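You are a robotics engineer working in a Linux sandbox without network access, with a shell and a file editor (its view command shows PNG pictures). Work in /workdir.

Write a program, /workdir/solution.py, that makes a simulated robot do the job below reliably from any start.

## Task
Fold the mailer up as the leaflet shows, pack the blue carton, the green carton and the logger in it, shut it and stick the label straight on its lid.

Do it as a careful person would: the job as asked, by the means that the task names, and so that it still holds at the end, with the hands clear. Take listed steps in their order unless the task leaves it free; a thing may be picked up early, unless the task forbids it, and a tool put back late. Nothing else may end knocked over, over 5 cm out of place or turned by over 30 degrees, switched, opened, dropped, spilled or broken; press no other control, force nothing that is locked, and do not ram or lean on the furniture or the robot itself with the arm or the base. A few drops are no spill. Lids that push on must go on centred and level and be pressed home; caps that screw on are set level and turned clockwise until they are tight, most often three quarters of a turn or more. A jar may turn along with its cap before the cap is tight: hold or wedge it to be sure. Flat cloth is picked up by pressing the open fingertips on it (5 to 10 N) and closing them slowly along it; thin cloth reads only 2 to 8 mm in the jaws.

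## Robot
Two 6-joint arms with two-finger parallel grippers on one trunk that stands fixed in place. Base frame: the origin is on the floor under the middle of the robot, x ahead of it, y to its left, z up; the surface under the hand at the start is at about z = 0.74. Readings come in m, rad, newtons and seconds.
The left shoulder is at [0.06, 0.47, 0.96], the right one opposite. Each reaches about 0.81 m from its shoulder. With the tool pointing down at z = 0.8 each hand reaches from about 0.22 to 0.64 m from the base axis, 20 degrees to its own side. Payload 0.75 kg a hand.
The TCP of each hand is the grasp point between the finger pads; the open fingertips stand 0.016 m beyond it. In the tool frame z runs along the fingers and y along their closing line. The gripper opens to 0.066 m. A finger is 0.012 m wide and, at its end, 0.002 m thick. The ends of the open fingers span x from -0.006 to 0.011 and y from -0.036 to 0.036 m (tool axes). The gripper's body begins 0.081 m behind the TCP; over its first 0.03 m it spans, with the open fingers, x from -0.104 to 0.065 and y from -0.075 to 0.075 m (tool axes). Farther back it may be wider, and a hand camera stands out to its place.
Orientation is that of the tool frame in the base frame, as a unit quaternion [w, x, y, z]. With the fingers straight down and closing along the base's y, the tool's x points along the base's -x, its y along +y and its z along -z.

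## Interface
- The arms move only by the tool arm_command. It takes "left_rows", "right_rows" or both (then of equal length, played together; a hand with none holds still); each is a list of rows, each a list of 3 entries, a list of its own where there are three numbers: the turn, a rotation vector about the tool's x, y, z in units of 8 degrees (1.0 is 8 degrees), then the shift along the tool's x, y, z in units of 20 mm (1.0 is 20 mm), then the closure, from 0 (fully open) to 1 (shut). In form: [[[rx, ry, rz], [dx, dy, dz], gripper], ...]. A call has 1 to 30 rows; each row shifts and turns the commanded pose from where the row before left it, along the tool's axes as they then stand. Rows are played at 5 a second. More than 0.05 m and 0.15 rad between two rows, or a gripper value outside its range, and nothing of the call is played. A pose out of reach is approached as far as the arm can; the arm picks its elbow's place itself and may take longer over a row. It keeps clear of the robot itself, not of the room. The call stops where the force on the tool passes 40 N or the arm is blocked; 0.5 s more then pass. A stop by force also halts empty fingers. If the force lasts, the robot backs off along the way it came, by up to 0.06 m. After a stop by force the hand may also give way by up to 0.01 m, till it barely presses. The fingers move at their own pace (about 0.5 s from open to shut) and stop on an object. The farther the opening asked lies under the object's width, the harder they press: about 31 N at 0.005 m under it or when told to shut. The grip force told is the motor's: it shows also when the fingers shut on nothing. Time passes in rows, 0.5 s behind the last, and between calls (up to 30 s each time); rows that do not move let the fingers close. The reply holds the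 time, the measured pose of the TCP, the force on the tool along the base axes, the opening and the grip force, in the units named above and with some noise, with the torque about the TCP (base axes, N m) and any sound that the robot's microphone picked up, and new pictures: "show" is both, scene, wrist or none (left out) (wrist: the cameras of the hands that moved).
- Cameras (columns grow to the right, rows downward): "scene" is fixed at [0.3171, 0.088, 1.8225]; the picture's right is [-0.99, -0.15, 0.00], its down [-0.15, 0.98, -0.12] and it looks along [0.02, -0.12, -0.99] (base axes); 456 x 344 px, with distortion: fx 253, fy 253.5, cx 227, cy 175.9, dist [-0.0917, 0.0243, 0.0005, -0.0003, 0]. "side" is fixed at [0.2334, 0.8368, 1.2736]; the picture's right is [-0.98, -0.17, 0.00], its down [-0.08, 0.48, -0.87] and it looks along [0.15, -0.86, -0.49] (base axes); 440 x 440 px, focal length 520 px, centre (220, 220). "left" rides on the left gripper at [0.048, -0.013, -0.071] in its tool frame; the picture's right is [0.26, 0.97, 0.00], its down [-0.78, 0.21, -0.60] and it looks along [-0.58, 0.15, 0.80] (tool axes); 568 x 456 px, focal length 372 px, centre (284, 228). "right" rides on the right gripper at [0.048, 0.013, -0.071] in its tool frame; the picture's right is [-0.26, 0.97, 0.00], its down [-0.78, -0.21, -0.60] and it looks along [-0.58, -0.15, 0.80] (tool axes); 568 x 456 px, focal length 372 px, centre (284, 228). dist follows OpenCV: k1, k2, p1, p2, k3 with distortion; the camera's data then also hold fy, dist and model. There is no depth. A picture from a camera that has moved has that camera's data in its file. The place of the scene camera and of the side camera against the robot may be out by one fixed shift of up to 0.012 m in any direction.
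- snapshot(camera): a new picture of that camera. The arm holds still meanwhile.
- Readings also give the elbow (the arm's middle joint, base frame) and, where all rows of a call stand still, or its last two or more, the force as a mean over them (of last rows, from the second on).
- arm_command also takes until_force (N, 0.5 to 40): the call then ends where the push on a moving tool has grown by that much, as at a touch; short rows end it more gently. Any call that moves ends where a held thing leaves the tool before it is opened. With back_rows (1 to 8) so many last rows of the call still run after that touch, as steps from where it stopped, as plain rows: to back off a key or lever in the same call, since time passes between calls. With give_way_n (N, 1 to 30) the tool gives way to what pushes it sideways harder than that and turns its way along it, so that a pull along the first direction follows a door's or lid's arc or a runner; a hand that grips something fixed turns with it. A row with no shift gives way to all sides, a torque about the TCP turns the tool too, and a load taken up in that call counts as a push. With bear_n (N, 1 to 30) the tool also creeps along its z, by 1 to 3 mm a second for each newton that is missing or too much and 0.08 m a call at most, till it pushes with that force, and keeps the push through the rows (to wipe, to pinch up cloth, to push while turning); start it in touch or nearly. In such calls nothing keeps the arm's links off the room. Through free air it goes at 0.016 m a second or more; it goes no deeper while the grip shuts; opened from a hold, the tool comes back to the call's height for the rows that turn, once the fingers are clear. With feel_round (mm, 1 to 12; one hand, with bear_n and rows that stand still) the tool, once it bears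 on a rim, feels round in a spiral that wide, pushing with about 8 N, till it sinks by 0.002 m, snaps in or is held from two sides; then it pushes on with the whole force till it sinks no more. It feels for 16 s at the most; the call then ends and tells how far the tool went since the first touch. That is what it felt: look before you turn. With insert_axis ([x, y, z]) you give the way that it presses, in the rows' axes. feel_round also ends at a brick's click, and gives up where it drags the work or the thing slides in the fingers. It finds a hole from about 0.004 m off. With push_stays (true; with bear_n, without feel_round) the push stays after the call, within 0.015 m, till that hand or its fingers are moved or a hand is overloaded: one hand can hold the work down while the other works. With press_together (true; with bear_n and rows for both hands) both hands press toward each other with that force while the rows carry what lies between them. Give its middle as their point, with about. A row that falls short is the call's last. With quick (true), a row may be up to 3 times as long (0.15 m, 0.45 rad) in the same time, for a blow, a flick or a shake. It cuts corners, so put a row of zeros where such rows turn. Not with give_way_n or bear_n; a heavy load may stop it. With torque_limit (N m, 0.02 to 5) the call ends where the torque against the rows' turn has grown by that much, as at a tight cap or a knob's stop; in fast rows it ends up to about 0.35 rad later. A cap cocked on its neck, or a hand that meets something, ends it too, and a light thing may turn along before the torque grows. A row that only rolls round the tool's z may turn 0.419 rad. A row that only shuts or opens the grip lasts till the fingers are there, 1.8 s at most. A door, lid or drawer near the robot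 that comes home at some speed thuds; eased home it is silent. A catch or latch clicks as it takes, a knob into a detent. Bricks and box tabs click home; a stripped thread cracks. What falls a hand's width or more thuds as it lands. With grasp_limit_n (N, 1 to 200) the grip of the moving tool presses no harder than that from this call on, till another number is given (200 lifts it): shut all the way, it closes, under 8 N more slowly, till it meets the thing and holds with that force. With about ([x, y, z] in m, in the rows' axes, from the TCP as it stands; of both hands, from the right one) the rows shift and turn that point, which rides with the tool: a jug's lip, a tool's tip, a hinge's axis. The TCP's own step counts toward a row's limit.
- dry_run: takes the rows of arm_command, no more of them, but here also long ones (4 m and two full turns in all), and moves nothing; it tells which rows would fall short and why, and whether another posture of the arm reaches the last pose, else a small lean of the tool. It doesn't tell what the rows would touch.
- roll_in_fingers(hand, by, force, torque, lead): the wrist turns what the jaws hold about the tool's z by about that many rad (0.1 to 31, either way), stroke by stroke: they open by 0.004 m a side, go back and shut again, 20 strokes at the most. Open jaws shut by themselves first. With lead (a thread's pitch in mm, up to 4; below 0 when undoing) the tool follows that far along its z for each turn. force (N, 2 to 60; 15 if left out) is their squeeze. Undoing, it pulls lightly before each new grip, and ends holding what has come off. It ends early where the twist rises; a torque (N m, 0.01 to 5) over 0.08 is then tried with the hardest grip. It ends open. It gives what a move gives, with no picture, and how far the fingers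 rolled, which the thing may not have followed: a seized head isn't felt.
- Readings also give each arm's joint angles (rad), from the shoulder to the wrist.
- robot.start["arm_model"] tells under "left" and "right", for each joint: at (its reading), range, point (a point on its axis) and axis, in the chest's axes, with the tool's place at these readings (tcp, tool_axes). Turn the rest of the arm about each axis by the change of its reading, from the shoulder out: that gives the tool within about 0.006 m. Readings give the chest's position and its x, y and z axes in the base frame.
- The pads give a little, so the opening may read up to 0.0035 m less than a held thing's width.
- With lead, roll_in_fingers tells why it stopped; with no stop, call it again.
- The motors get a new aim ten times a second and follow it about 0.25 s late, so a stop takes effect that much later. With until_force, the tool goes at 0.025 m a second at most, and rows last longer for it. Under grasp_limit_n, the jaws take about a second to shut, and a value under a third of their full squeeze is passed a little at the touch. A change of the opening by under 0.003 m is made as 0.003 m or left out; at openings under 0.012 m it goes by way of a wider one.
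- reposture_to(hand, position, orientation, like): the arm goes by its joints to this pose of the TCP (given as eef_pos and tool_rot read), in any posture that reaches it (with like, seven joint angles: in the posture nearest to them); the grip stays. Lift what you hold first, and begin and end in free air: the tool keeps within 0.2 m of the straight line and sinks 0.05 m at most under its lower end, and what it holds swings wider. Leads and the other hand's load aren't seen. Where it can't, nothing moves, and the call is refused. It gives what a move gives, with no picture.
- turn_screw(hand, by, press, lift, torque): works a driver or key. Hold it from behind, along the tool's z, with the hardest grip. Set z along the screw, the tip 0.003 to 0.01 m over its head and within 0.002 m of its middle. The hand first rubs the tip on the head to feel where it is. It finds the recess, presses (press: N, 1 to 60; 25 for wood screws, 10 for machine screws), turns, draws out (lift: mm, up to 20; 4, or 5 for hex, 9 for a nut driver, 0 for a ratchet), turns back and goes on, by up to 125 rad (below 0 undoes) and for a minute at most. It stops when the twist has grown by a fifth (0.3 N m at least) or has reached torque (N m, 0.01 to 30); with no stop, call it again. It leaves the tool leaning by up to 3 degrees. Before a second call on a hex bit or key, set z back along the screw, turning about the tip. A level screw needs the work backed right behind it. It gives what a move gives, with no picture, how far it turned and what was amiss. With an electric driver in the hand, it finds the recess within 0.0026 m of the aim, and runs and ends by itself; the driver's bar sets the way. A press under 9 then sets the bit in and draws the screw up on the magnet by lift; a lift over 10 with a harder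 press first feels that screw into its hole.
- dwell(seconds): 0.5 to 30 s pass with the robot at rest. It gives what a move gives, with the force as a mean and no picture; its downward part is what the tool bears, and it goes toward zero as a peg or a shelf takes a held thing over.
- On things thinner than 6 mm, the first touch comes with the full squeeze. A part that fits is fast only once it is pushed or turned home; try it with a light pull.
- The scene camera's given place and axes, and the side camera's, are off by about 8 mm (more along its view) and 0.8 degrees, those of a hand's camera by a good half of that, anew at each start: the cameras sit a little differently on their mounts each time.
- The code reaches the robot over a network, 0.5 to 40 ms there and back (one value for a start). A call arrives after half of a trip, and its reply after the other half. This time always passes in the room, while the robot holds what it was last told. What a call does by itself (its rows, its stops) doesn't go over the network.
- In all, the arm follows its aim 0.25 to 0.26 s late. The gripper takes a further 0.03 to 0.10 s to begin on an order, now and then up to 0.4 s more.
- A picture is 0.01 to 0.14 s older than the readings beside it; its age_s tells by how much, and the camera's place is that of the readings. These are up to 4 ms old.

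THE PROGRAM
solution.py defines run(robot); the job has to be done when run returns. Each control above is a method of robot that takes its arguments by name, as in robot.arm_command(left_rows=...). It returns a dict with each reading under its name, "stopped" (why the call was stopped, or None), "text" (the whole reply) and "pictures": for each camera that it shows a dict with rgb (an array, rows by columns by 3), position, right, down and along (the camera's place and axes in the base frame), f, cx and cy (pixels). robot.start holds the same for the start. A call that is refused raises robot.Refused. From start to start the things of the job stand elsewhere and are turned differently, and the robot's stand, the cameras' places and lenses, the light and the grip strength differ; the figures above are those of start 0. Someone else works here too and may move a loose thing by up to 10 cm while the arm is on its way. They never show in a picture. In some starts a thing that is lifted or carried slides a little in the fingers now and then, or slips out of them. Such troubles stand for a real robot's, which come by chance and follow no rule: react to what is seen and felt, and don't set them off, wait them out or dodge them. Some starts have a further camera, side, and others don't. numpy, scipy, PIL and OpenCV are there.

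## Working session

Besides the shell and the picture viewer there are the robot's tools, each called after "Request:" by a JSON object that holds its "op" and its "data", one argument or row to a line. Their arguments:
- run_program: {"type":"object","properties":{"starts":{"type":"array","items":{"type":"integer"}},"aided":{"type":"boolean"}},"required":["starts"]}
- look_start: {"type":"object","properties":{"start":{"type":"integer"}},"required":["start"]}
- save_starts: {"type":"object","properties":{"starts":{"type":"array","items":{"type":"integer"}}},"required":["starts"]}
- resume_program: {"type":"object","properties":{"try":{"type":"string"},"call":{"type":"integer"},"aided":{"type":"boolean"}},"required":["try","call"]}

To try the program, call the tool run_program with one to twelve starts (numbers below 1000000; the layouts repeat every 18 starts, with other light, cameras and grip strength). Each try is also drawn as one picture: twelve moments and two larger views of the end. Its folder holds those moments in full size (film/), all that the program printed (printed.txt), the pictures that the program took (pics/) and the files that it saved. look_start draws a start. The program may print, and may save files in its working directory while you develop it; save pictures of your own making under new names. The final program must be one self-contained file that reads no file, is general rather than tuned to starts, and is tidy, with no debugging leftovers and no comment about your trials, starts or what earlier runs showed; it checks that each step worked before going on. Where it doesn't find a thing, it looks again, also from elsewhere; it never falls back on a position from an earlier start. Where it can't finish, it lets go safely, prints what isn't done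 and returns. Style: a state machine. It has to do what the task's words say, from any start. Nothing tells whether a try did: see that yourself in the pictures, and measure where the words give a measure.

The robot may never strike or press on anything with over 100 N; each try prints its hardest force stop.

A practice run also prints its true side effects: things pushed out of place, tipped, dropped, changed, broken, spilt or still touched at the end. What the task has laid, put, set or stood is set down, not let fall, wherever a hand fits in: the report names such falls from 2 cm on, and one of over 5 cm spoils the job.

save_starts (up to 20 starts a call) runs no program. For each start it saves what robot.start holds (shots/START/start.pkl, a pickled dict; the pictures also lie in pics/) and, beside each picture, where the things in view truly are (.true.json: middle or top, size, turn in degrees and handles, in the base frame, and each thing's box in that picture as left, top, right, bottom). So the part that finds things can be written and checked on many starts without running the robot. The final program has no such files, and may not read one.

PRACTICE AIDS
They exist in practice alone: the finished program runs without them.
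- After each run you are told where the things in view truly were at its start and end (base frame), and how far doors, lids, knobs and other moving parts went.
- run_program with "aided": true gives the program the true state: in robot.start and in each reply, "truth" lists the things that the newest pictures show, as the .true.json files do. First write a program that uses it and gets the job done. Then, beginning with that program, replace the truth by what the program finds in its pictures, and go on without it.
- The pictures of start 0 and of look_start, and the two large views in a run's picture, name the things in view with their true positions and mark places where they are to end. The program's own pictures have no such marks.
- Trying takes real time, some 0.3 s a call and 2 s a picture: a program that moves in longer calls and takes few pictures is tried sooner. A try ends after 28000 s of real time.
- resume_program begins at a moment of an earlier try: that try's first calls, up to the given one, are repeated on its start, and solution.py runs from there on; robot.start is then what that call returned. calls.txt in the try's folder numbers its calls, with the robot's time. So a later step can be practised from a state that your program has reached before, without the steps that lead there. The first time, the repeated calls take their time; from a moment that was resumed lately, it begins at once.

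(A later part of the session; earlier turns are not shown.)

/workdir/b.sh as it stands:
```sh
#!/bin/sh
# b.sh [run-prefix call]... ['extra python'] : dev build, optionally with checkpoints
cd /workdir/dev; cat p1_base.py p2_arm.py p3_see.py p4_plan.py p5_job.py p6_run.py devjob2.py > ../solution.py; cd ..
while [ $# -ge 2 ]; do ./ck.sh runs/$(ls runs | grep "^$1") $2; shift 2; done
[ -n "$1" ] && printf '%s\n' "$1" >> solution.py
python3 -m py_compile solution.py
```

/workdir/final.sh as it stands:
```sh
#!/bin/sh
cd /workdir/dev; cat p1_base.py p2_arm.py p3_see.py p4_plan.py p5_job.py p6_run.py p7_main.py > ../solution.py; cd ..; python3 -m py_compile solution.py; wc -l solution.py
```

```bash
cd /workdir; ./b.sh; (timeout 300 python3 dev/mock3.py 5 2>&1 | cut -c1-300) ; ./final.sh; awk 'length>120 {print FILENAME":"FNR": "$0}' solution.py; cd dev; timeout 200 python3 replay.py 132_start126 2>&1 | tail -3 | cut -c1-200; cd ..; cp solution.py dev/final_133.py; diff dev/final_132.py solution.py
```

```text
start 5 [283.  15.   0.] grip (60, -25) s:pry left side  [33 -2  0] s:pry front wall [39 -2  0] s:raise front wa [ 39  -2 -20] d:pry tuck flap [ 33 -10 -20] d:raise back wall [ 32  -8 -10] d:fold left back e [ 35  -6 -10] d:fold right back  [43  0  0] d:raise right side [43  1 10] d:raise left side 
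   442 calls 4164 rows 26 s
   near limit ('pack the logger', 'left', 'room') -0.001
   near limit ('shut the lid', 'hands') 0.017
   near limit ('stick the label on', 'hands') 0.016
2097 solution.py
   survey the table
could not survey the table: 'file'
20a21
> TABLE_TINT = np.array([0.92, 1, 0.625])
356a358
>         self.gains = {name: white_balance(picture) for name, picture in robot.start['pictures'].items()}
439c441
<         picture = prepare(self.listen(self.robot.snapshot(camera=name))['pictures'][name])
---
>         picture = prepare(self.listen(self.robot.snapshot(camera=name))['pictures'][name], self.gains[name])
474c476,486
< def prepare(picture):
---
> def white_balance(picture):
>     """A camera's gains that give the table top, the greenest of the bright yellowish things, its usual tint."""
>     colours = cv2.GaussianBlur(picture['rgb'].astype(np.float32), (0, 0), 2).reshape(-1, 3) + 1
>     tints, green = colours / colours[:, 1:2], colours[:, 1]
>     tints = tints[(green > 0.6 * np.percentile(green, 90)) & (tints[:, 0] > 0.72) & (tints[:, 2] < 0.8)]
>     if len(tints) < 0.05 * len(colours):
>         return np.ones(3)
>     return TABLE_TINT / np.median(tints[tints[:, 0] < 1.08 * np.percentile(tints[:, 0], 15)], 0)
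> 
> 
> def prepare(picture, gains):
476c488
<     smooth = cv2.GaussianBlur(picture['rgb'].astype(np.float32), (0, 0), 0.8)
---
>     smooth = cv2.GaussianBlur((picture['rgb'] * gains).astype(np.float32), (0, 0), 0.8)
816c828,829
<         return cv2.morphologyEx(np.minimum(r / level, 1.5) * (r > 0.97 * g) / 2, cv2.MORPH_CLOSE, np.ones((5, 5)))
---
>         pale = r + b > 1.66 * g
>         return cv2.morphologyEx(np.minimum(r / level, 1.5) * pale / 2, cv2.MORPH_CLOSE, np.ones((5, 5)))
888,894c901,912
<     green = picture['smooth'][..., 1]
<     brightness = colour_of(picture, 'label') - 0.6 * (green < 0.5 * np.percentile(green, 80))
<     place, score = match_shape(picture, brightness, FEEDER[2] / 1000,
<                                [(corners(FEEDER, FEEDER_AT)[:4], -0.5), (corners(LABEL)[:4], 1)], range(-84, 85, 6))
<     label, share = fit_box([picture], 'label', LABEL, Thing(origin(place) + mm(0, 0, FEEDER[2]), rot(Z, place[2])),
<                            (10, 10, 1), (0, 0, 8), (12, 8, 5, 3))
<     return (label, LABEL) if score > 0.2 and share > 0.6 else None
---
>     pale, green = colour_of(picture, 'label'), picture['smooth'][..., 1]
>     dark = green < 0.5 * np.percentile(green, 80)
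>     _, patches, extents, _ = cv2.connectedComponentsWithStats(((pale > 0.4) & ~dark).astype(np.uint8))
>     parts, fits = [(corners(FEEDER, FEEDER_AT)[:4], -0.5), (corners(LABEL)[:4], 1)], []
>     for k in 1 + np.argsort(-extents[1:, cv2.CC_STAT_AREA])[:6]:
>         place, score = match_shape(picture, pale * (patches == k) - 0.6 * dark, FEEDER[2] / 1000, parts,
>                                    range(-84, 85, 6))
>         guess = Thing(origin(place) + mm(0, 0, FEEDER[2]), rot(Z, place[2]))
>         label, share = fit_box([picture], 'label', LABEL, guess, (10, 10, 1), (0, 0, 8), (20, 12, 8, 5, 3))
>         if score > 0.2 and share > 0.65 and np.linalg.norm(label.p - picture['pose'][1]) < 0.55:
>             fits.append((share, (label, LABEL)))
>     return max(fits, key=lambda fit: fit[0], default=(0, None))[1]
1925c1943,1944
<         self.pictures = pictures + [dict(prepare(self.robot.start['pictures'][name]), name=name) for name in self.fixed]
---
>         self.pictures = pictures + [dict(prepare(self.robot.start['pictures'][name], self.gains[name]), name=name)
>                                     for name in self.fixed]
```

Request:
{"op": "run_program", "data": {
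  "starts": [126,132,133,134,135,136,137,138,139,140,141,142]
}}

```text
start 126: the program ran to its end; ended at 1144 s after 629 calls; force stops 0; side effects: none; picture: runs/134_start126/film.png
truly, at the start (base frame, m): mailer middle [0.334, -0.028, 0.741], turned -114.0 degrees; blue carton middle [0.273, 0.338, 0.763], turned 86.0 degrees; mailer inside top [0.338, -0.03, 0.743], turned -114.0 degrees; green carton middle [0.347, 0.332, 0.758], turned 86.0 degrees; logger middle [0.419, 0.327, 0.757], turned 86.0 degrees; label middle [0.395, -0.325, 0.815], turned -70.0 degrees; sample board middle [0.347, 0.332, 0.744], turned 86.0 degrees; mailer left inner wall middle [0.409, 0.14, 0.741], turned to 0.0 degrees (shut 90.0, open 0.0); mailer left wall top middle [0.397, 0.113, 0.741], turned to 0.0 degrees (shut 90.0, open 0.0); mailer left front ear middle [0.308, 0.11, 0.741], turned to -0.0 degrees (shut 90.0, open 0.0); mailer right outer wall middle [0.283, -0.141, 0.741], turned to -0.0 degrees (shut 90.0, open 0.0); mailer left outer wall middle [0.384, 0.084, 0.741], turned to -0.0 degrees (shut 90.0, open 0.0); mailer right front ear middle [0.213, -0.101, 0.741], turned to -0.0 degrees (shut 90.0, open 0.0); mailer front wall middle [0.26, 0.005, 0.741], turned to 0.0 degrees (shut 90.0, open 0.0); mailer right wall top middle [0.271, -0.169, 0.741], turned to 0.0 degrees (shut 90.0, open 0.0); mailer right back ear middle [0.36, -0.167, 0.741], turned to 0.0 degrees (shut 90.0, open 0.0)
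truly, at the end (base frame, m): mailer middle [0.401, 0.069, 0.741], turned -70.0 degrees; blue carton middle [0.382, 0.127, 0.758], turned 20.0 degrees; mailer inside top [0.404, 0.07, 0.743], turned -70.0 degrees; green carton middle [0.417, 0.022, 0.753], turned 20.0 degrees; logger middle [0.401, 0.072, 0.752], turned 20.0 degrees; label middle [0.409, 0.051, 0.796], turned -71.0 degrees; mailer left wall top middle [0.369, 0.156, 0.797], turned to 80.3 degrees (shut 90.0, open 0.0); mailer left front ear middle [0.34, 0.145, 0.768], turned to 89.5 degrees (shut 90.0, open 0.0); mailer left outer wall middle [0.368, 0.159, 0.769], turned to 89.6 degrees (shut 90.0, open 0.0); mailer left lid wing middle [0.372, 0.149, 0.774], turned to 88.9 degrees (shut 90.0, open 0.0); mailer left inner wall middle [0.37, 0.153, 0.771], turned to 98.8 degrees (shut 90.0, open 0.0); sample board middle [0.347, 0.332, 0.744], turned 86.0 degrees; mailer left back ear middle [0.397, 0.166, 0.767], turned to 89.5 degrees (shut 90.0, open 0.0); mailer front wall middle [0.35, 0.05, 0.769], turned to 89.3 degrees (shut 90.0, open 0.0); mailer tuck flap middle [0.352, 0.051, 0.768], turned to 88.1 degrees (shut 90.0, open 0.0); mailer lid middle [0.401, 0.069, 0.794], turned to 91.4 degrees (shut 90.0, open 0.0)
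truly, parts that move: mailer left inner wall turns from 90 (shut) to 0 (open) degrees: 0 at the start, 0 to 112 on the way, 98.8 at the end; mailer left wall top turns from 90 (shut) to 0 (open) degrees: 0 at the start, -5 to 98.6 on the way, 80.3 at the end; mailer left front ear turns from 90 (shut) to 0 (open) degrees: -0 at the start, -0 to 136.7 on the way, 89.5 at the end; mailer right outer wall turns from 90 (shut) to 0 (open) degrees: -0 at the start, -0.2 to 90.5 on the way, 89.6 at the end; mailer left outer wall turns from 90 (shut) to 0 (open) degrees: -0 at the start, -1.6 to 90.5 on the way, 89.6 at the end; mailer right front ear turns from 90 (shut) to 0 (open) degrees: -0 at the start, -0 to 138.6 on the way, 89.5 at the end; mailer front wall turns from 90 (shut) to 0 (open) degrees: 0 at the start, 0 to 132.3 on the way, 89.3 at the end; mailer right wall top turns from 90 (shut) to 0 (open) degrees: 0 at the start, 0 to 98.8 on the way, 80.2 at the end
the mailer is folded, packed, shut and labelled

start 132: the program ran to its end; ended at 1152 s after 636 calls; force stops 0; side effects: none; picture: runs/134_start132/film.png
truly, at the start (base frame, m): mailer middle [0.331, 0.071, 0.741], turned -90.0 degrees; blue carton middle [0.397, 0.484, 0.763], turned 32.0 degrees; mailer inside top [0.335, 0.071, 0.743], turned -90.0 degrees; green carton middle [0.436, 0.42, 0.758], turned 32.0 degrees; logger middle [0.474, 0.359, 0.757], turned 32.0 degrees; label middle [0.39, -0.273, 0.815], turned -80.0 degrees; mailer right front ear middle [0.25, -0.044, 0.741], turned to -0.0 degrees (shut 90.0, open 0.0); mailer right outer wall middle [0.33, -0.052, 0.741], turned to -0.0 degrees (shut 90.0, open 0.0); mailer front wall middle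 [0.249, 0.072, 0.741], turned to -0.0 degrees (shut 90.0, open 0.0); mailer right wall top middle [0.33, -0.083, 0.741], turned to 0.0 degrees (shut 90.0, open 0.0); sample board middle [0.436, 0.42, 0.744], turned 32.0 degrees; mailer right inner wall middle [0.33, -0.113, 0.741], turned to 0.0 degrees (shut 90.0, open 0.0); mailer right back ear middle [0.41, -0.045, 0.741], turned to 0.0 degrees (shut 90.0, open 0.0); mailer back wall middle [0.412, 0.071, 0.741], turned to -0.0 degrees (shut 90.0, open 0.0); mailer left inner wall middle [0.332, 0.256, 0.741], turned to 0.0 degrees (shut 90.0, open 0.0); mailer left front ear middle [0.251, 0.188, 0.741], turned to -0.0 degrees (shut 90.0, open 0.0)
truly, at the end (base frame, m): mailer middle [0.4, 0.068, 0.741], turned -71.0 degrees; blue carton middle [0.383, 0.122, 0.758], turned -161.0 degrees; mailer inside top [0.404, 0.07, 0.743], turned -71.0 degrees; green carton middle [0.417, 0.021, 0.753], turned 20.0 degrees; logger middle [0.403, 0.069, 0.752], turned 20.0 degrees; label middle [0.408, 0.05, 0.797], turned -71.0 degrees; mailer left wall top middle [0.369, 0.156, 0.797], turned to 80.4 degrees (shut 90.0, open 0.0); mailer left front ear middle [0.34, 0.145, 0.768], turned to 89.5 degrees (shut 90.0, open 0.0); mailer left outer wall middle [0.368, 0.159, 0.769], turned to 89.6 degrees (shut 90.0, open 0.0); mailer left lid wing middle [0.373, 0.149, 0.774], turned to 88.9 degrees (shut 90.0, open 0.0); mailer left inner wall middle [0.371, 0.152, 0.771], turned to 98.8 degrees (shut 90.0, open 0.0); mailer left back ear middle [0.398, 0.166, 0.767], turned to 89.5 degrees (shut 90.0, open 0.0); mailer front wall middle [0.349, 0.05, 0.769], turned to 89.3 degrees (shut 90.0, open 0.0); mailer tuck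 flap middle [0.352, 0.051, 0.768], turned to 88.0 degrees (shut 90.0, open 0.0); label feeder middle [0.427, -0.266, 0.777], turned -80.0 degrees; mailer lid middle [0.401, 0.069, 0.794], turned to 91.5 degrees (shut 90.0, open 0.0)
truly, parts that move: mailer right front ear turns from 90 (shut) to 0 (open) degrees: -0 at the start, -0 to 138.1 on the way, 89.5 at the end; mailer right outer wall turns from 90 (shut) to 0 (open) degrees: -0 at the start, -1.7 to 90.5 on the way, 89.6 at the end; mailer front wall turns from 90 (shut) to 0 (open) degrees: -0 at the start, -0 to 129.8 on the way, 89.3 at the end; mailer right wall top turns from 90 (shut) to 0 (open) degrees: 0 at the start, -5.2 to 98.7 on the way, 80.2 at the end; mailer right inner wall turns from 90 (shut) to 0 (open) degrees: 0 at the start, 0 to 109.3 on the way, 99 at the end; mailer right back ear turns from 90 (shut) to 0 (open) degrees: 0 at the start, -1.8 to 135.8 on the way, 89.5 at the end; mailer back wall turns from 90 (shut) to 0 (open) degrees: -0 at the start, -0.1 to 91.3 on the way, 91 at the end; mailer left inner wall turns from 90 (shut) to 0 (open) degrees: 0 at the start, 0 to 109.9 on the way, 98.8 at the end
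the mailer is folded, packed, shut and labelled

start 133: the program ran to its end; ended at 1133 s after 630 calls; force stops 0; side effects: none; picture: runs/134_start133/film.png
truly, at the start (base frame, m): mailer middle [0.339, -0.003, 0.741], turned -82.0 degrees; blue carton middle [0.424, 0.422, 0.763], turned -21.0 degrees; mailer inside top [0.343, -0.003, 0.743], turned -82.0 degrees; green carton middle [0.397, 0.352, 0.758], turned -21.0 degrees; logger middle [0.372, 0.285, 0.757], turned -21.0 degrees; label middle [0.378, -0.356, 0.815], turned -75.0 degrees; mailer back wall middle [0.419, 0.009, 0.741], turned to -0.0 degrees (shut 90.0, open 0.0); mailer right outer wall middle [0.356, -0.125, 0.741], turned to -0.0 degrees (shut 90.0, open 0.0); mailer front wall middle [0.258, -0.015, 0.741], turned to 0.0 degrees (shut 90.0, open 0.0); mailer right back ear middle [0.435, -0.106, 0.741], turned to 0.0 degrees (shut 90.0, open 0.0); mailer right front ear middle [0.276, -0.13, 0.741], turned to -0.0 degrees (shut 90.0, open 0.0); mailer right wall top middle [0.361, -0.156, 0.741], turned to 0.0 degrees (shut 90.0, open 0.0); mailer right inner wall middle [0.365, -0.186, 0.741], turned to 0.0 degrees (shut 90.0, open 0.0); mailer left outer wall middle [0.321, 0.119, 0.741], turned to -0.0 degrees (shut 90.0, open 0.0); mailer lid middle [0.498, 0.02, 0.741], turned to -0.0 degrees (shut 90.0, open 0.0); mailer left back ear middle [0.401, 0.123, 0.741], turned to 0.0 degrees (shut 90.0, open 0.0)
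truly, at the end (base frame, m): mailer middle [0.398, 0.081, 0.741], turned -70.0 degrees; blue carton middle [0.379, 0.135, 0.758], turned -161.0 degrees; mailer inside top [0.402, 0.082, 0.743], turned -70.0 degrees; green carton middle [0.415, 0.032, 0.753], turned -160.0 degrees; logger middle [0.4, 0.08, 0.752], turned -160.0 degrees; label middle [0.407, 0.062, 0.797], turned -71.0 degrees; mailer left wall top middle [0.367, 0.168, 0.797], turned to 80.3 degrees (shut 90.0, open 0.0); mailer left front ear middle [0.338, 0.158, 0.768], turned to 89.5 degrees (shut 90.0, open 0.0); mailer left outer wall middle [0.366, 0.171, 0.769], turned to 89.6 degrees (shut 90.0, open 0.0); mailer left lid wing middle [0.37, 0.161, 0.774], turned to 88.9 degrees (shut 90.0, open 0.0); mailer left inner wall middle [0.368, 0.165, 0.771], turned to 98.8 degrees (shut 90.0, open 0.0); mailer left back ear middle [0.395, 0.178, 0.767], turned to 89.5 degrees (shut 90.0, open 0.0); mailer front wall middle [0.347, 0.063, 0.769], turned to 89.2 degrees (shut 90.0, open 0.0); mailer tuck flap middle [0.35, 0.064, 0.768], turned to 88.2 degrees (shut 90.0, open 0.0); mailer lid middle [0.399, 0.081, 0.794], turned to 91.3 degrees (shut 90.0, open 0.0); label feeder middle [0.414, -0.346, 0.777], turned -75.0 degrees
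truly, parts that move: mailer back wall turns from 90 (shut) to 0 (open) degrees: -0 at the start, -0.1 to 91.3 on the way, 91.2 at the end; mailer right outer wall turns from 90 (shut) to 0 (open) degrees: -0 at the start, -0.2 to 90.4 on the way, 89.6 at the end; mailer front wall turns from 90 (shut) to 0 (open) degrees: 0 at the start, 0 to 130.7 on the way, 89.2 at the end; mailer right back ear turns from 90 (shut) to 0 (open) degrees: 0 at the start, -1.3 to 133.3 on the way, 89.5 at the end; mailer right front ear turns from 90 (shut) to 0 (open) degrees: -0 at the start, -0 to 138.3 on the way, 89.5 at the end; mailer right wall top turns from 90 (shut) to 0 (open) degrees: 0 at the start, 0 to 98.7 on the way, 80.5 at the end; mailer right inner wall turns from 90 (shut) to 0 (open) degrees: 0 at the start, 0 to 110.7 on the way, 98.7 at the end; mailer left outer wall turns from 90 (shut) to 0 (open) degrees: -0 at the start, -1.7 to 90.5 on the way, 89.6 at the end
the mailer is folded, packed, shut and labelled

start 134: the program ran to its end; ended at 1177 s after 670 calls; force stops 1, the hardest at 40 N; side effects: none; picture: runs/134_start134/film.png
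truly, at the start (base frame, m): mailer middle [0.273, 0.053, 0.741], turned -121.0 degrees; blue carton middle [0.412, 0.4, 0.763], turned -69.0 degrees; mailer inside top [0.277, 0.051, 0.743], turned -121.0 degrees; green carton middle [0.342, 0.373, 0.758], turned -69.0 degrees; logger middle [0.275, 0.347, 0.757], turned -69.0 degrees; label middle [0.293, -0.31, 0.815], turned -89.0 degrees; mailer back wall middle [0.343, 0.01, 0.741], turned to -0.0 degrees (shut 90.0, open 0.0); mailer right back ear middle [0.282, -0.088, 0.741], turned to 0.0 degrees (shut 90.0, open 0.0); mailer right outer wall middle [0.209, -0.053, 0.741], turned to -0.0 degrees (shut 90.0, open 0.0); sample board middle [0.342, 0.373, 0.744], turned -69.0 degrees; mailer right wall top middle [0.193, -0.079, 0.741], turned to 0.0 degrees (shut 90.0, open 0.0); mailer front wall middle [0.204, 0.095, 0.741], turned to 0.0 degrees (shut 90.0, open 0.0); mailer lid middle [0.412, -0.031, 0.741], turned to -0.0 degrees (shut 90.0, open 0.0); mailer right lid wing middle [0.358, -0.121, 0.741], turned to 0.0 degrees (shut 90.0, open 0.0); mailer right inner wall middle [0.178, -0.105, 0.741], turned to 0.0 degrees (shut 90.0, open 0.0); mailer left inner wall middle [0.369, 0.211, 0.741], turned to 0.0 degrees (shut 90.0, open 0.0)
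truly, at the end (base frame, m): mailer middle [0.4, 0.07, 0.741], turned -71.0 degrees; blue carton middle [0.382, 0.124, 0.758], turned -161.0 degrees; mailer inside top [0.403, 0.071, 0.743], turned -71.0 degrees; green carton middle [0.417, 0.018, 0.753], turned -159.0 degrees; logger middle [0.401, 0.068, 0.752], turned -160.0 degrees; label middle [0.41, 0.05, 0.796], turned -72.0 degrees; label feeder middle [0.331, -0.309, 0.777], turned -89.0 degrees; mailer left wall top middle [0.369, 0.157, 0.797], turned to 80.6 degrees (shut 90.0, open 0.0); mailer left front ear middle [0.34, 0.147, 0.768], turned to 89.5 degrees (shut 90.0, open 0.0); mailer left outer wall middle [0.368, 0.161, 0.769], turned to 89.6 degrees (shut 90.0, open 0.0); mailer left lid wing middle [0.372, 0.15, 0.774], turned to 88.9 degrees (shut 90.0, open 0.0); mailer left inner wall middle [0.37, 0.154, 0.771], turned to 98.5 degrees (shut 90.0, open 0.0); mailer left back ear middle [0.397, 0.167, 0.767], turned to 89.5 degrees (shut 90.0, open 0.0); sample board middle [0.342, 0.373, 0.744], turned -69.0 degrees; mailer front wall middle [0.348, 0.052, 0.769], turned to 89.2 degrees (shut 90.0, open 0.0); mailer tuck flap middle [0.351, 0.053, 0.768], turned to 88.2 degrees (shut 90.0, open 0.0)
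truly, parts that move: mailer back wall turns from 90 (shut) to 0 (open) degrees: -0 at the start, -0 to 91.4 on the way, 91.2 at the end; mailer right back ear turns from 90 (shut) to 0 (open) degrees: 0 at the start, -1.3 to 133 on the way, 89.5 at the end; mailer right outer wall turns from 90 (shut) to 0 (open) degrees: -0 at the start, -0.2 to 90.5 on the way, 89.6 at the end; mailer right wall top turns from 90 (shut) to 0 (open) degrees: 0 at the start, 0 to 98.7 on the way, 80 at the end; mailer front wall turns from 90 (shut) to 0 (open) degrees: 0 at the start, 0 to 131.1 on the way, 89.2 at the end; mailer lid turns from 90 (shut) to 0 (open) degrees: -0 at the start, -22.6 to 91.3 on the way, 91.3 at the end; mailer right lid wing turns from 90 (shut) to 0 (open) degrees: 0 at the start, -1.5 to 145.1 on the way, 88.9 at the end; mailer right inner wall turns from 90 (shut) to 0 (open) degrees: 0 at the start, -0.1 to 111.8 on the way, 99.1 at the end
moving the mailer: a move was stopped
the mailer is folded, packed, shut and labelled

start 135: the program ran to its end; ended at 1140 s after 641 calls; force stops 0; side effects: none; picture: runs/134_start135/film.png
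truly, at the start (base frame, m): mailer middle [0.372, 0.025, 0.741], turned -102.0 degrees; blue carton middle [0.514, 0.404, 0.763], turned -105.0 degrees; mailer inside top [0.376, 0.024, 0.743], turned -102.0 degrees; green carton middle [0.442, 0.423, 0.758], turned -105.0 degrees; logger middle [0.372, 0.442, 0.757], turned -105.0 degrees; label middle [0.361, -0.253, 0.815], turned -118.0 degrees; mailer right outer wall middle [0.347, -0.096, 0.741], turned to -0.0 degrees (shut 90.0, open 0.0); mailer right wall top middle [0.34, -0.126, 0.741], turned to 0.0 degrees (shut 90.0, open 0.0); mailer right front ear middle [0.27, -0.072, 0.741], turned to -0.0 degrees (shut 90.0, open 0.0); mailer right back ear middle [0.427, -0.105, 0.741], turned to 0.0 degrees (shut 90.0, open 0.0); mailer front wall middle [0.293, 0.042, 0.741], turned to 0.0 degrees (shut 90.0, open 0.0); mailer back wall middle [0.452, 0.008, 0.741], turned to -0.0 degrees (shut 90.0, open 0.0); mailer right inner wall middle [0.334, -0.155, 0.741], turned to 0.0 degrees (shut 90.0, open 0.0); mailer right lid wing middle [0.51, -0.111, 0.741], turned to 0.0 degrees (shut 90.0, open 0.0); mailer lid middle [0.53, -0.008, 0.741], turned to -0.0 degrees (shut 90.0, open 0.0); mailer left outer wall middle [0.398, 0.146, 0.741], turned to -0.0 degrees (shut 90.0, open 0.0)
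truly, at the end (base frame, m): mailer middle [0.4, 0.067, 0.741], turned -71.0 degrees; blue carton middle [0.384, 0.122, 0.758], turned -162.0 degrees; mailer inside top [0.404, 0.068, 0.743], turned -71.0 degrees; green carton middle [0.418, 0.015, 0.753], turned -159.0 degrees; logger middle [0.401, 0.066, 0.752], turned -161.0 degrees; label middle [0.408, 0.048, 0.796], turned -71.0 degrees; mailer left wall top middle [0.37, 0.155, 0.797], turned to 80.7 degrees (shut 90.0, open 0.0); mailer left front ear middle [0.341, 0.144, 0.768], turned to 89.5 degrees (shut 90.0, open 0.0); mailer left outer wall middle [0.369, 0.158, 0.769], turned to 89.6 degrees (shut 90.0, open 0.0); mailer left lid wing middle [0.373, 0.147, 0.774], turned to 88.9 degrees (shut 90.0, open 0.0); mailer left inner wall middle [0.371, 0.151, 0.771], turned to 98.4 degrees (shut 90.0, open 0.0); label feeder middle [0.395, -0.271, 0.777], turned -118.0 degrees; mailer left back ear middle [0.398, 0.164, 0.767], turned to 89.5 degrees (shut 90.0, open 0.0); mailer front wall middle [0.349, 0.049, 0.769], turned to 89.3 degrees (shut 90.0, open 0.0); mailer tuck flap middle [0.352, 0.05, 0.768], turned to 88.1 degrees (shut 90.0, open 0.0); mailer lid middle [0.401, 0.067, 0.794], turned to 91.4 degrees (shut 90.0, open 0.0)
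truly, parts that move: mailer right outer wall turns from 90 (shut) to 0 (open) degrees: -0 at the start, -0.2 to 90.5 on the way, 89.6 at the end; mailer right wall top turns from 90 (shut) to 0 (open) degrees: 0 at the start, 0 to 98.3 on the way, 80 at the end; mailer right front ear turns from 90 (shut) to 0 (open) degrees: -0 at the start, -0 to 136.7 on the way, 89.5 at the end; mailer right back ear turns from 90 (shut) to 0 (open) degrees: 0 at the start, -1.3 to 134 on the way, 89.5 at the end; mailer front wall turns from 90 (shut) to 0 (open) degrees: 0 at the start, 0 to 125.4 on the way, 89.3 at the end; mailer back wall turns from 90 (shut) to 0 (open) degrees: -0 at the start, -0 to 91.3 on the way, 91.1 at the end; mailer right inner wall turns from 90 (shut) to 0 (open) degrees: 0 at the start, 0 to 109.2 on the way, 99.2 at the end; mailer right lid wing turns from 90 (shut) to 0 (open) degrees: 0 at the start, 0 to 145.2 on the way, 88.9 at the end
the mailer is folded, packed, shut and labelled

start 136: the program ran to its end; ended at 1181 s after 670 calls; force stops 0; side effects: none; picture: runs/134_start136/film.png
truly, at the start (base frame, m): mailer middle [0.258, 0.022, 0.741], turned -75.0 degrees; blue carton middle [0.256, 0.35, 0.763], turned 116.0 degrees; mailer inside top [0.262, 0.023, 0.743], turned -75.0 degrees; green carton middle [0.324, 0.382, 0.758], turned 116.0 degrees; logger middle [0.389, 0.413, 0.757], turned 116.0 degrees; label middle [0.335, -0.298, 0.815], turned -75.0 degrees; mailer right back ear middle [0.366, -0.069, 0.741], turned to 0.0 degrees (shut 90.0, open 0.0); mailer back wall middle [0.337, 0.044, 0.741], turned to -0.0 degrees (shut 90.0, open 0.0); mailer right lid wing middle [0.442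, -0.036, 0.741], turned to 0.0 degrees (shut 90.0, open 0.0); mailer right outer wall middle [0.29, -0.097, 0.741], turned to -0.0 degrees (shut 90.0, open 0.0); mailer lid middle [0.414, 0.064, 0.741], turned to -0.0 degrees (shut 90.0, open 0.0); mailer right wall top middle [0.299, -0.127, 0.741], turned to 0.0 degrees (shut 90.0, open 0.0); sample board middle [0.324, 0.382, 0.744], turned 116.0 degrees; mailer right inner wall middle [0.306, -0.156, 0.741], turned to 0.0 degrees (shut 90.0, open 0.0); mailer right front ear middle [0.211, -0.111, 0.741], turned to -0.0 degrees (shut 90.0, open 0.0); mailer front wall middle [0.18, 0.001, 0.741], turned to 0.0 degrees (shut 90.0, open 0.0)
truly, at the end (base frame, m): mailer middle [0.398, 0.069, 0.741], turned -70.0 degrees; blue carton middle [0.38, 0.122, 0.758], turned 20.0 degrees; mailer inside top [0.402, 0.07, 0.743], turned -70.0 degrees; green carton middle [0.418, 0.02, 0.753], turned 20.0 degrees; logger middle [0.401, 0.067, 0.752], turned 20.0 degrees; label middle [0.407, 0.052, 0.796], turned -70.0 degrees; mailer left wall top middle [0.366, 0.156, 0.797], turned to 80.4 degrees (shut 90.0, open 0.0); mailer left front ear middle [0.338, 0.145, 0.768], turned to 89.5 degrees (shut 90.0, open 0.0); label feeder middle [0.372, -0.288, 0.777], turned -75.0 degrees; mailer left outer wall middle [0.365, 0.159, 0.769], turned to 89.6 degrees (shut 90.0, open 0.0); mailer left lid wing middle [0.37, 0.149, 0.774], turned to 88.9 degrees (shut 90.0, open 0.0); mailer left inner wall middle [0.368, 0.153, 0.771], turned to 98.7 degrees (shut 90.0, open 0.0); sample board middle [0.324, 0.382, 0.744], turned 116.0 degrees; mailer left back ear middle [0.395, 0.166, 0.767], turned to 89.5 degrees (shut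 90.0, open 0.0); mailer front wall middle [0.347, 0.05, 0.769], turned to 89.3 degrees (shut 90.0, open 0.0); mailer tuck flap middle [0.35, 0.051, 0.768], turned to 88.1 degrees (shut 90.0, open 0.0)
truly, parts that move: mailer right back ear turns from 90 (shut) to 0 (open) degrees: 0 at the start, -1.3 to 135.6 on the way, 89.5 at the end; mailer back wall turns from 90 (shut) to 0 (open) degrees: -0 at the start, -0 to 91.3 on the way, 91.1 at the end; mailer right lid wing turns from 90 (shut) to 0 (open) degrees: 0 at the start, -1.4 to 144.6 on the way, 88.9 at the end; mailer right outer wall turns from 90 (shut) to 0 (open) degrees: -0 at the start, -0.2 to 90.4 on the way, 89.6 at the end; mailer lid turns from 90 (shut) to 0 (open) degrees: -0 at the start, -25.5 to 91.4 on the way, 91.4 at the end; mailer right wall top turns from 90 (shut) to 0 (open) degrees: 0 at the start, 0 to 98.8 on the way, 80.4 at the end; mailer right inner wall turns from 90 (shut) to 0 (open) degrees: 0 at the start, -0.2 to 110.9 on the way, 98.7 at the end; mailer right front ear turns from 90 (shut) to 0 (open) degrees: -0 at the start, -0 to 137.6 on the way, 89.5 at the end
the mailer is folded, packed, shut and labelled

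start 137: the program ran to its end; ended at 1235 s after 676 calls; force stops 0; side effects: none; picture: runs/134_start137/film.png
truly, at the start (base frame, m): mailer middle [0.32, -0.01, 0.741], turned -107.0 degrees; blue carton middle [0.381, 0.427, 0.763], turned -19.0 degrees; mailer inside top [0.324, -0.011, 0.743], turned -107.0 degrees; green carton middle [0.357, 0.356, 0.758], turned -19.0 degrees; logger middle [0.333, 0.288, 0.757], turned -19.0 degrees; label middle [0.404, -0.357, 0.815], turned -81.0 degrees; mailer back wall middle [0.398, -0.034, 0.741], turned to -0.0 degrees (shut 90.0, open 0.0); mailer right back ear middle [0.363, -0.144, 0.741], turned to 0.0 degrees (shut 90.0, open 0.0); mailer right outer wall middle [0.284, -0.128, 0.741], turned to -0.0 degrees (shut 90.0, open 0.0); mailer lid middle [0.474, -0.057, 0.741], turned to -0.0 degrees (shut 90.0, open 0.0); mailer front wall middle [0.242, 0.014, 0.741], turned to 0.0 degrees (shut 90.0, open 0.0); mailer left back ear middle [0.43, 0.078, 0.741], turned to 0.0 degrees (shut 90.0, open 0.0); mailer right wall top middle [0.275, -0.158, 0.741], turned to 0.0 degrees (shut 90.0, open 0.0); mailer left outer wall middle [0.356, 0.108, 0.741], turned to -0.0 degrees (shut 90.0, open 0.0); mailer right lid wing middle [0.445, -0.157, 0.741], turned to 0.0 degrees (shut 90.0, open 0.0); mailer right front ear middle [0.209, -0.098, 0.741], turned to -0.0 degrees (shut 90.0, open 0.0)
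truly, at the end (base frame, m): mailer middle [0.403, 0.07, 0.741], turned -71.0 degrees; blue carton middle [0.388, 0.124, 0.758], turned -162.0 degrees; mailer inside top [0.407, 0.072, 0.743], turned -71.0 degrees; green carton middle [0.424, 0.023, 0.753], turned -161.0 degrees; logger middle [0.405, 0.07, 0.752], turned -161.0 degrees; label middle [0.414, 0.051, 0.797], turned -72.0 degrees; mailer left wall top middle [0.373, 0.158, 0.797], turned to 81.3 degrees (shut 90.0, open 0.0); mailer left front ear middle [0.344, 0.148, 0.768], turned to 89.5 degrees (shut 90.0, open 0.0); mailer left outer wall middle [0.372, 0.161, 0.769], turned to 89.6 degrees (shut 90.0, open 0.0); mailer left lid wing middle [0.376, 0.151, 0.774], turned to 88.9 degrees (shut 90.0, open 0.0); mailer left inner wall middle [0.375, 0.154, 0.771], turned to 97.9 degrees (shut 90.0, open 0.0); mailer left back ear middle [0.402, 0.168, 0.767], turned to 89.5 degrees (shut 90.0, open 0.0); sample board middle [0.357, 0.356, 0.744], turned -19.0 degrees; mailer front wall middle [0.352, 0.053, 0.769], turned to 89.3 degrees (shut 90.0, open 0.0); mailer tuck flap middle [0.355, 0.054, 0.768], turned to 88.1 degrees (shut 90.0, open 0.0); mailer lid middle [0.404, 0.071, 0.794], turned to 91.4 degrees (shut 90.0, open 0.0)
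truly, parts that move: mailer back wall turns from 90 (shut) to 0 (open) degrees: -0 at the start, -0 to 91.3 on the way, 91.1 at the end; mailer right back ear turns from 90 (shut) to 0 (open) degrees: 0 at the start, -1.3 to 134.9 on the way, 89.5 at the end; mailer right outer wall turns from 90 (shut) to 0 (open) degrees: -0 at the start, -0.2 to 90.4 on the way, 89.6 at the end; mailer lid turns from 90 (shut) to 0 (open) degrees: -0 at the start, -24.3 to 91.4 on the way, 91.4 at the end; mailer front wall turns from 90 (shut) to 0 (open) degrees: 0 at the start, 0 to 132 on the way, 89.3 at the end; mailer left back ear turns from 90 (shut) to 0 (open) degrees: 0 at the start, -1.7 to 134.6 on the way, 89.5 at the end; mailer right wall top turns from 90 (shut) to 0 (open) degrees: 0 at the start, 0 to 98.7 on the way, 79.7 at the end; mailer left outer wall turns from 90 (shut) to 0 (open) degrees: -0 at the start, -1.5 to 90.5 on the way, 89.6 at the end
pry the tuck flap: attempt 2
pry the tuck flap: attempt 3
the mailer is folded, packed, shut and labelled

start 138: the program ran to its end; ended at 1118 s after 622 calls; force stops 0; side effects: none; picture: runs/134_start138/film.png
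truly, at the start (base frame, m): mailer middle [0.333, 0.111, 0.741], turned -89.0 degrees; blue carton middle [0.468, 0.421, 0.763], turned -97.0 degrees; mailer inside top [0.337, 0.111, 0.743], turned -89.0 degrees; green carton middle [0.394, 0.43, 0.758], turned -97.0 degrees; logger middle [0.322, 0.439, 0.757], turned -97.0 degrees; label middle [0.388, -0.255, 0.815], turned -101.0 degrees; mailer front wall middle [0.252, 0.11, 0.741], turned to -0.0 degrees (shut 90.0, open 0.0); mailer right front ear middle [0.255, -0.006, 0.741], turned to -0.0 degrees (shut 90.0, open 0.0); mailer right outer wall middle [0.335, -0.012, 0.741], turned to -0.0 degrees (shut 90.0, open 0.0); mailer right wall top middle [0.336, -0.043, 0.741], turned to 0.0 degrees (shut 90.0, open 0.0); mailer right inner wall middle [0.336, -0.073, 0.741], turned to 0.0 degrees (shut 90.0, open 0.0); mailer back wall middle [0.415, 0.113, 0.741], turned to -0.0 degrees (shut 90.0, open 0.0); mailer right back ear middle [0.415, -0.003, 0.741], turned to 0.0 degrees (shut 90.0, open 0.0); mailer left front ear middle [0.251, 0.226, 0.741], turned to -0.0 degrees (shut 90.0, open 0.0); sample board middle [0.394, 0.43, 0.744], turned -97.0 degrees; mailer left outer wall middle [0.331, 0.235, 0.741], turned to -0.0 degrees (shut 90.0, open 0.0)
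truly, at the end (base frame, m): mailer middle [0.399, 0.072, 0.741], turned -71.0 degrees; blue carton middle [0.381, 0.123, 0.758], turned -161.0 degrees; mailer inside top [0.403, 0.073, 0.743], turned -71.0 degrees; green carton middle [0.416, 0.021, 0.753], turned -160.0 degrees; logger middle [0.4, 0.068, 0.752], turned -160.0 degrees; label middle [0.407, 0.051, 0.796], turned -71.0 degrees; mailer left wall top middle [0.368, 0.159, 0.797], turned to 80.6 degrees (shut 90.0, open 0.0); mailer left front ear middle [0.339, 0.149, 0.768], turned to 89.5 degrees (shut 90.0, open 0.0); mailer left outer wall middle [0.367, 0.162, 0.769], turned to 89.6 degrees (shut 90.0, open 0.0); mailer left lid wing middle [0.371, 0.152, 0.774], turned to 88.9 degrees (shut 90.0, open 0.0); mailer left inner wall middle [0.37, 0.156, 0.771], turned to 98.6 degrees (shut 90.0, open 0.0); mailer left back ear middle [0.397, 0.169, 0.767], turned to 89.5 degrees (shut 90.0, open 0.0); mailer front wall middle [0.347, 0.054, 0.769], turned to 89.3 degrees (shut 90.0, open 0.0); mailer tuck flap middle [0.35, 0.055, 0.768], turned to 88.1 degrees (shut 90.0, open 0.0); label feeder middle [0.425, -0.263, 0.777], turned -101.0 degrees; mailer lid middle [0.399, 0.072, 0.794], turned to 91.4 degrees (shut 90.0, open 0.0)
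truly, parts that move: mailer front wall turns from 90 (shut) to 0 (open) degrees: -0 at the start, -0 to 128.7 on the way, 89.3 at the end; mailer right front ear turns from 90 (shut) to 0 (open) degrees: -0 at the start, -0 to 137.4 on the way, 89.5 at the end; mailer right outer wall turns from 90 (shut) to 0 (open) degrees: -0 at the start, -0.2 to 90.5 on the way, 89.6 at the end; mailer right wall top turns from 90 (shut) to 0 (open) degrees: 0 at the start, 0 to 98.7 on the way, 80.1 at the end; mailer right inner wall turns from 90 (shut) to 0 (open) degrees: 0 at the start, -0.1 to 111.1 on the way, 99 at the end; mailer back wall turns from 90 (shut) to 0 (open) degrees: -0 at the start, -0 to 91.3 on the way, 91.2 at the end; mailer right back ear turns from 90 (shut) to 0 (open) degrees: 0 at the start, -1.4 to 136.1 on the way, 89.5 at the end; mailer left front ear turns from 90 (shut) to 0 (open) degrees: -0 at the start, -0 to 141.2 on the way, 89.5 at the end
the mailer is folded, packed, shut and labelled

start 139: the program ran to its end; ended at 1153 s after 650 calls; force stops 0; side effects: none; picture: runs/134_start139/film.png
truly, at the start (base frame, m): mailer middle [0.385, 0.016, 0.741], turned -56.0 degrees; blue carton middle [0.476, 0.333, 0.763], turned -105.0 degrees; mailer inside top [0.388, 0.018, 0.743], turned -56.0 degrees; green carton middle [0.404, 0.353, 0.758], turned -105.0 degrees; logger middle [0.334, 0.372, 0.757], turned -105.0 degrees; label middle [0.353, -0.304, 0.815], turned -97.0 degrees; sample board middle [0.404, 0.353, 0.744], turned -105.0 degrees; mailer front wall middle [0.317, -0.029, 0.741], turned to 0.0 degrees (shut 90.0, open 0.0); mailer left lid wing middle [0.461, 0.193, 0.741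], turned to 0.0 degrees (shut 90.0, open 0.0); mailer left front ear middle [0.254, 0.068, 0.741], turned to -0.0 degrees (shut 90.0, open 0.0); mailer left back ear middle [0.387, 0.157, 0.741], turned to 0.0 degrees (shut 90.0, open 0.0); mailer left outer wall middle [0.316, 0.119, 0.741], turned to -0.0 degrees (shut 90.0, open 0.0); mailer right front ear middle [0.383, -0.125, 0.741], turned to -0.0 degrees (shut 90.0, open 0.0); mailer left wall top middle [0.299, 0.144, 0.741], turned to 0.0 degrees (shut 90.0, open 0.0); mailer tuck flap middle [0.582, 0.148, 0.741], turned to -0.0 degrees (shut 90.0, open 0.0); mailer right outer wall middle [0.453, -0.087, 0.741], turned to -0.0 degrees (shut 90.0, open 0.0)
truly, at the end (base frame, m): mailer middle [0.401, 0.066, 0.741], turned -70.0 degrees; blue carton middle [0.384, 0.121, 0.758], turned -162.0 degrees; mailer inside top [0.405, 0.068, 0.743], turned -70.0 degrees; green carton middle [0.419, 0.018, 0.753], turned -160.0 degrees; logger middle [0.403, 0.066, 0.752], turned -160.0 degrees; label middle [0.409, 0.047, 0.797], turned -71.0 degrees; mailer left wall top middle [0.37, 0.154, 0.797], turned to 80.0 degrees (shut 90.0, open 0.0); mailer left front ear middle [0.341, 0.143, 0.768], turned to 89.5 degrees (shut 90.0, open 0.0); mailer left outer wall middle [0.369, 0.157, 0.769], turned to 89.6 degrees (shut 90.0, open 0.0); mailer left lid wing middle [0.373, 0.147, 0.774], turned to 88.9 degrees (shut 90.0, open 0.0); mailer left inner wall middle [0.371, 0.15, 0.771], turned to 99.1 degrees (shut 90.0, open 0.0); label feeder middle [0.391, -0.309, 0.777], turned -97.0 degrees; mailer left back ear middle [0.398, 0.164, 0.767], turned to 89.5 degrees (shut 90.0, open 0.0); mailer front wall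 middle [0.35, 0.048, 0.769], turned to 89.3 degrees (shut 90.0, open 0.0); mailer tuck flap middle [0.352, 0.049, 0.768], turned to 88.2 degrees (shut 90.0, open 0.0); mailer lid middle [0.401, 0.067, 0.794], turned to 91.4 degrees (shut 90.0, open 0.0)
truly, parts that move: mailer front wall turns from 90 (shut) to 0 (open) degrees: 0 at the start, 0 to 131.6 on the way, 89.3 at the end; mailer left lid wing turns from 90 (shut) to 0 (open) degrees: 0 at the start, 0 to 144.6 on the way, 88.9 at the end; mailer left front ear turns from 90 (shut) to 0 (open) degrees: -0 at the start, -0 to 139.5 on the way, 89.5 at the end; mailer left back ear turns from 90 (shut) to 0 (open) degrees: 0 at the start, -1 to 131.1 on the way, 89.5 at the end; mailer left outer wall turns from 90 (shut) to 0 (open) degrees: -0 at the start, -1.7 to 90.5 on the way, 89.6 at the end; mailer right front ear turns from 90 (shut) to 0 (open) degrees: -0 at the start, -0 to 138.9 on the way, 89.5 at the end; mailer left wall top turns from 90 (shut) to 0 (open) degrees: 0 at the start, -5.1 to 98.6 on the way, 80 at the end; mailer tuck flap turns from 90 (shut) to 0 (open) degrees: -0 at the start, -19.6 to 124.9 on the way, 88.2 at the end
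pry the front wall: attempt 2
the mailer is folded, packed, shut and labelled

start 140: the program ran to its end; ended at 1101 s after 599 calls; force stops 0; side effects: none; picture: runs/134_start140/film.png
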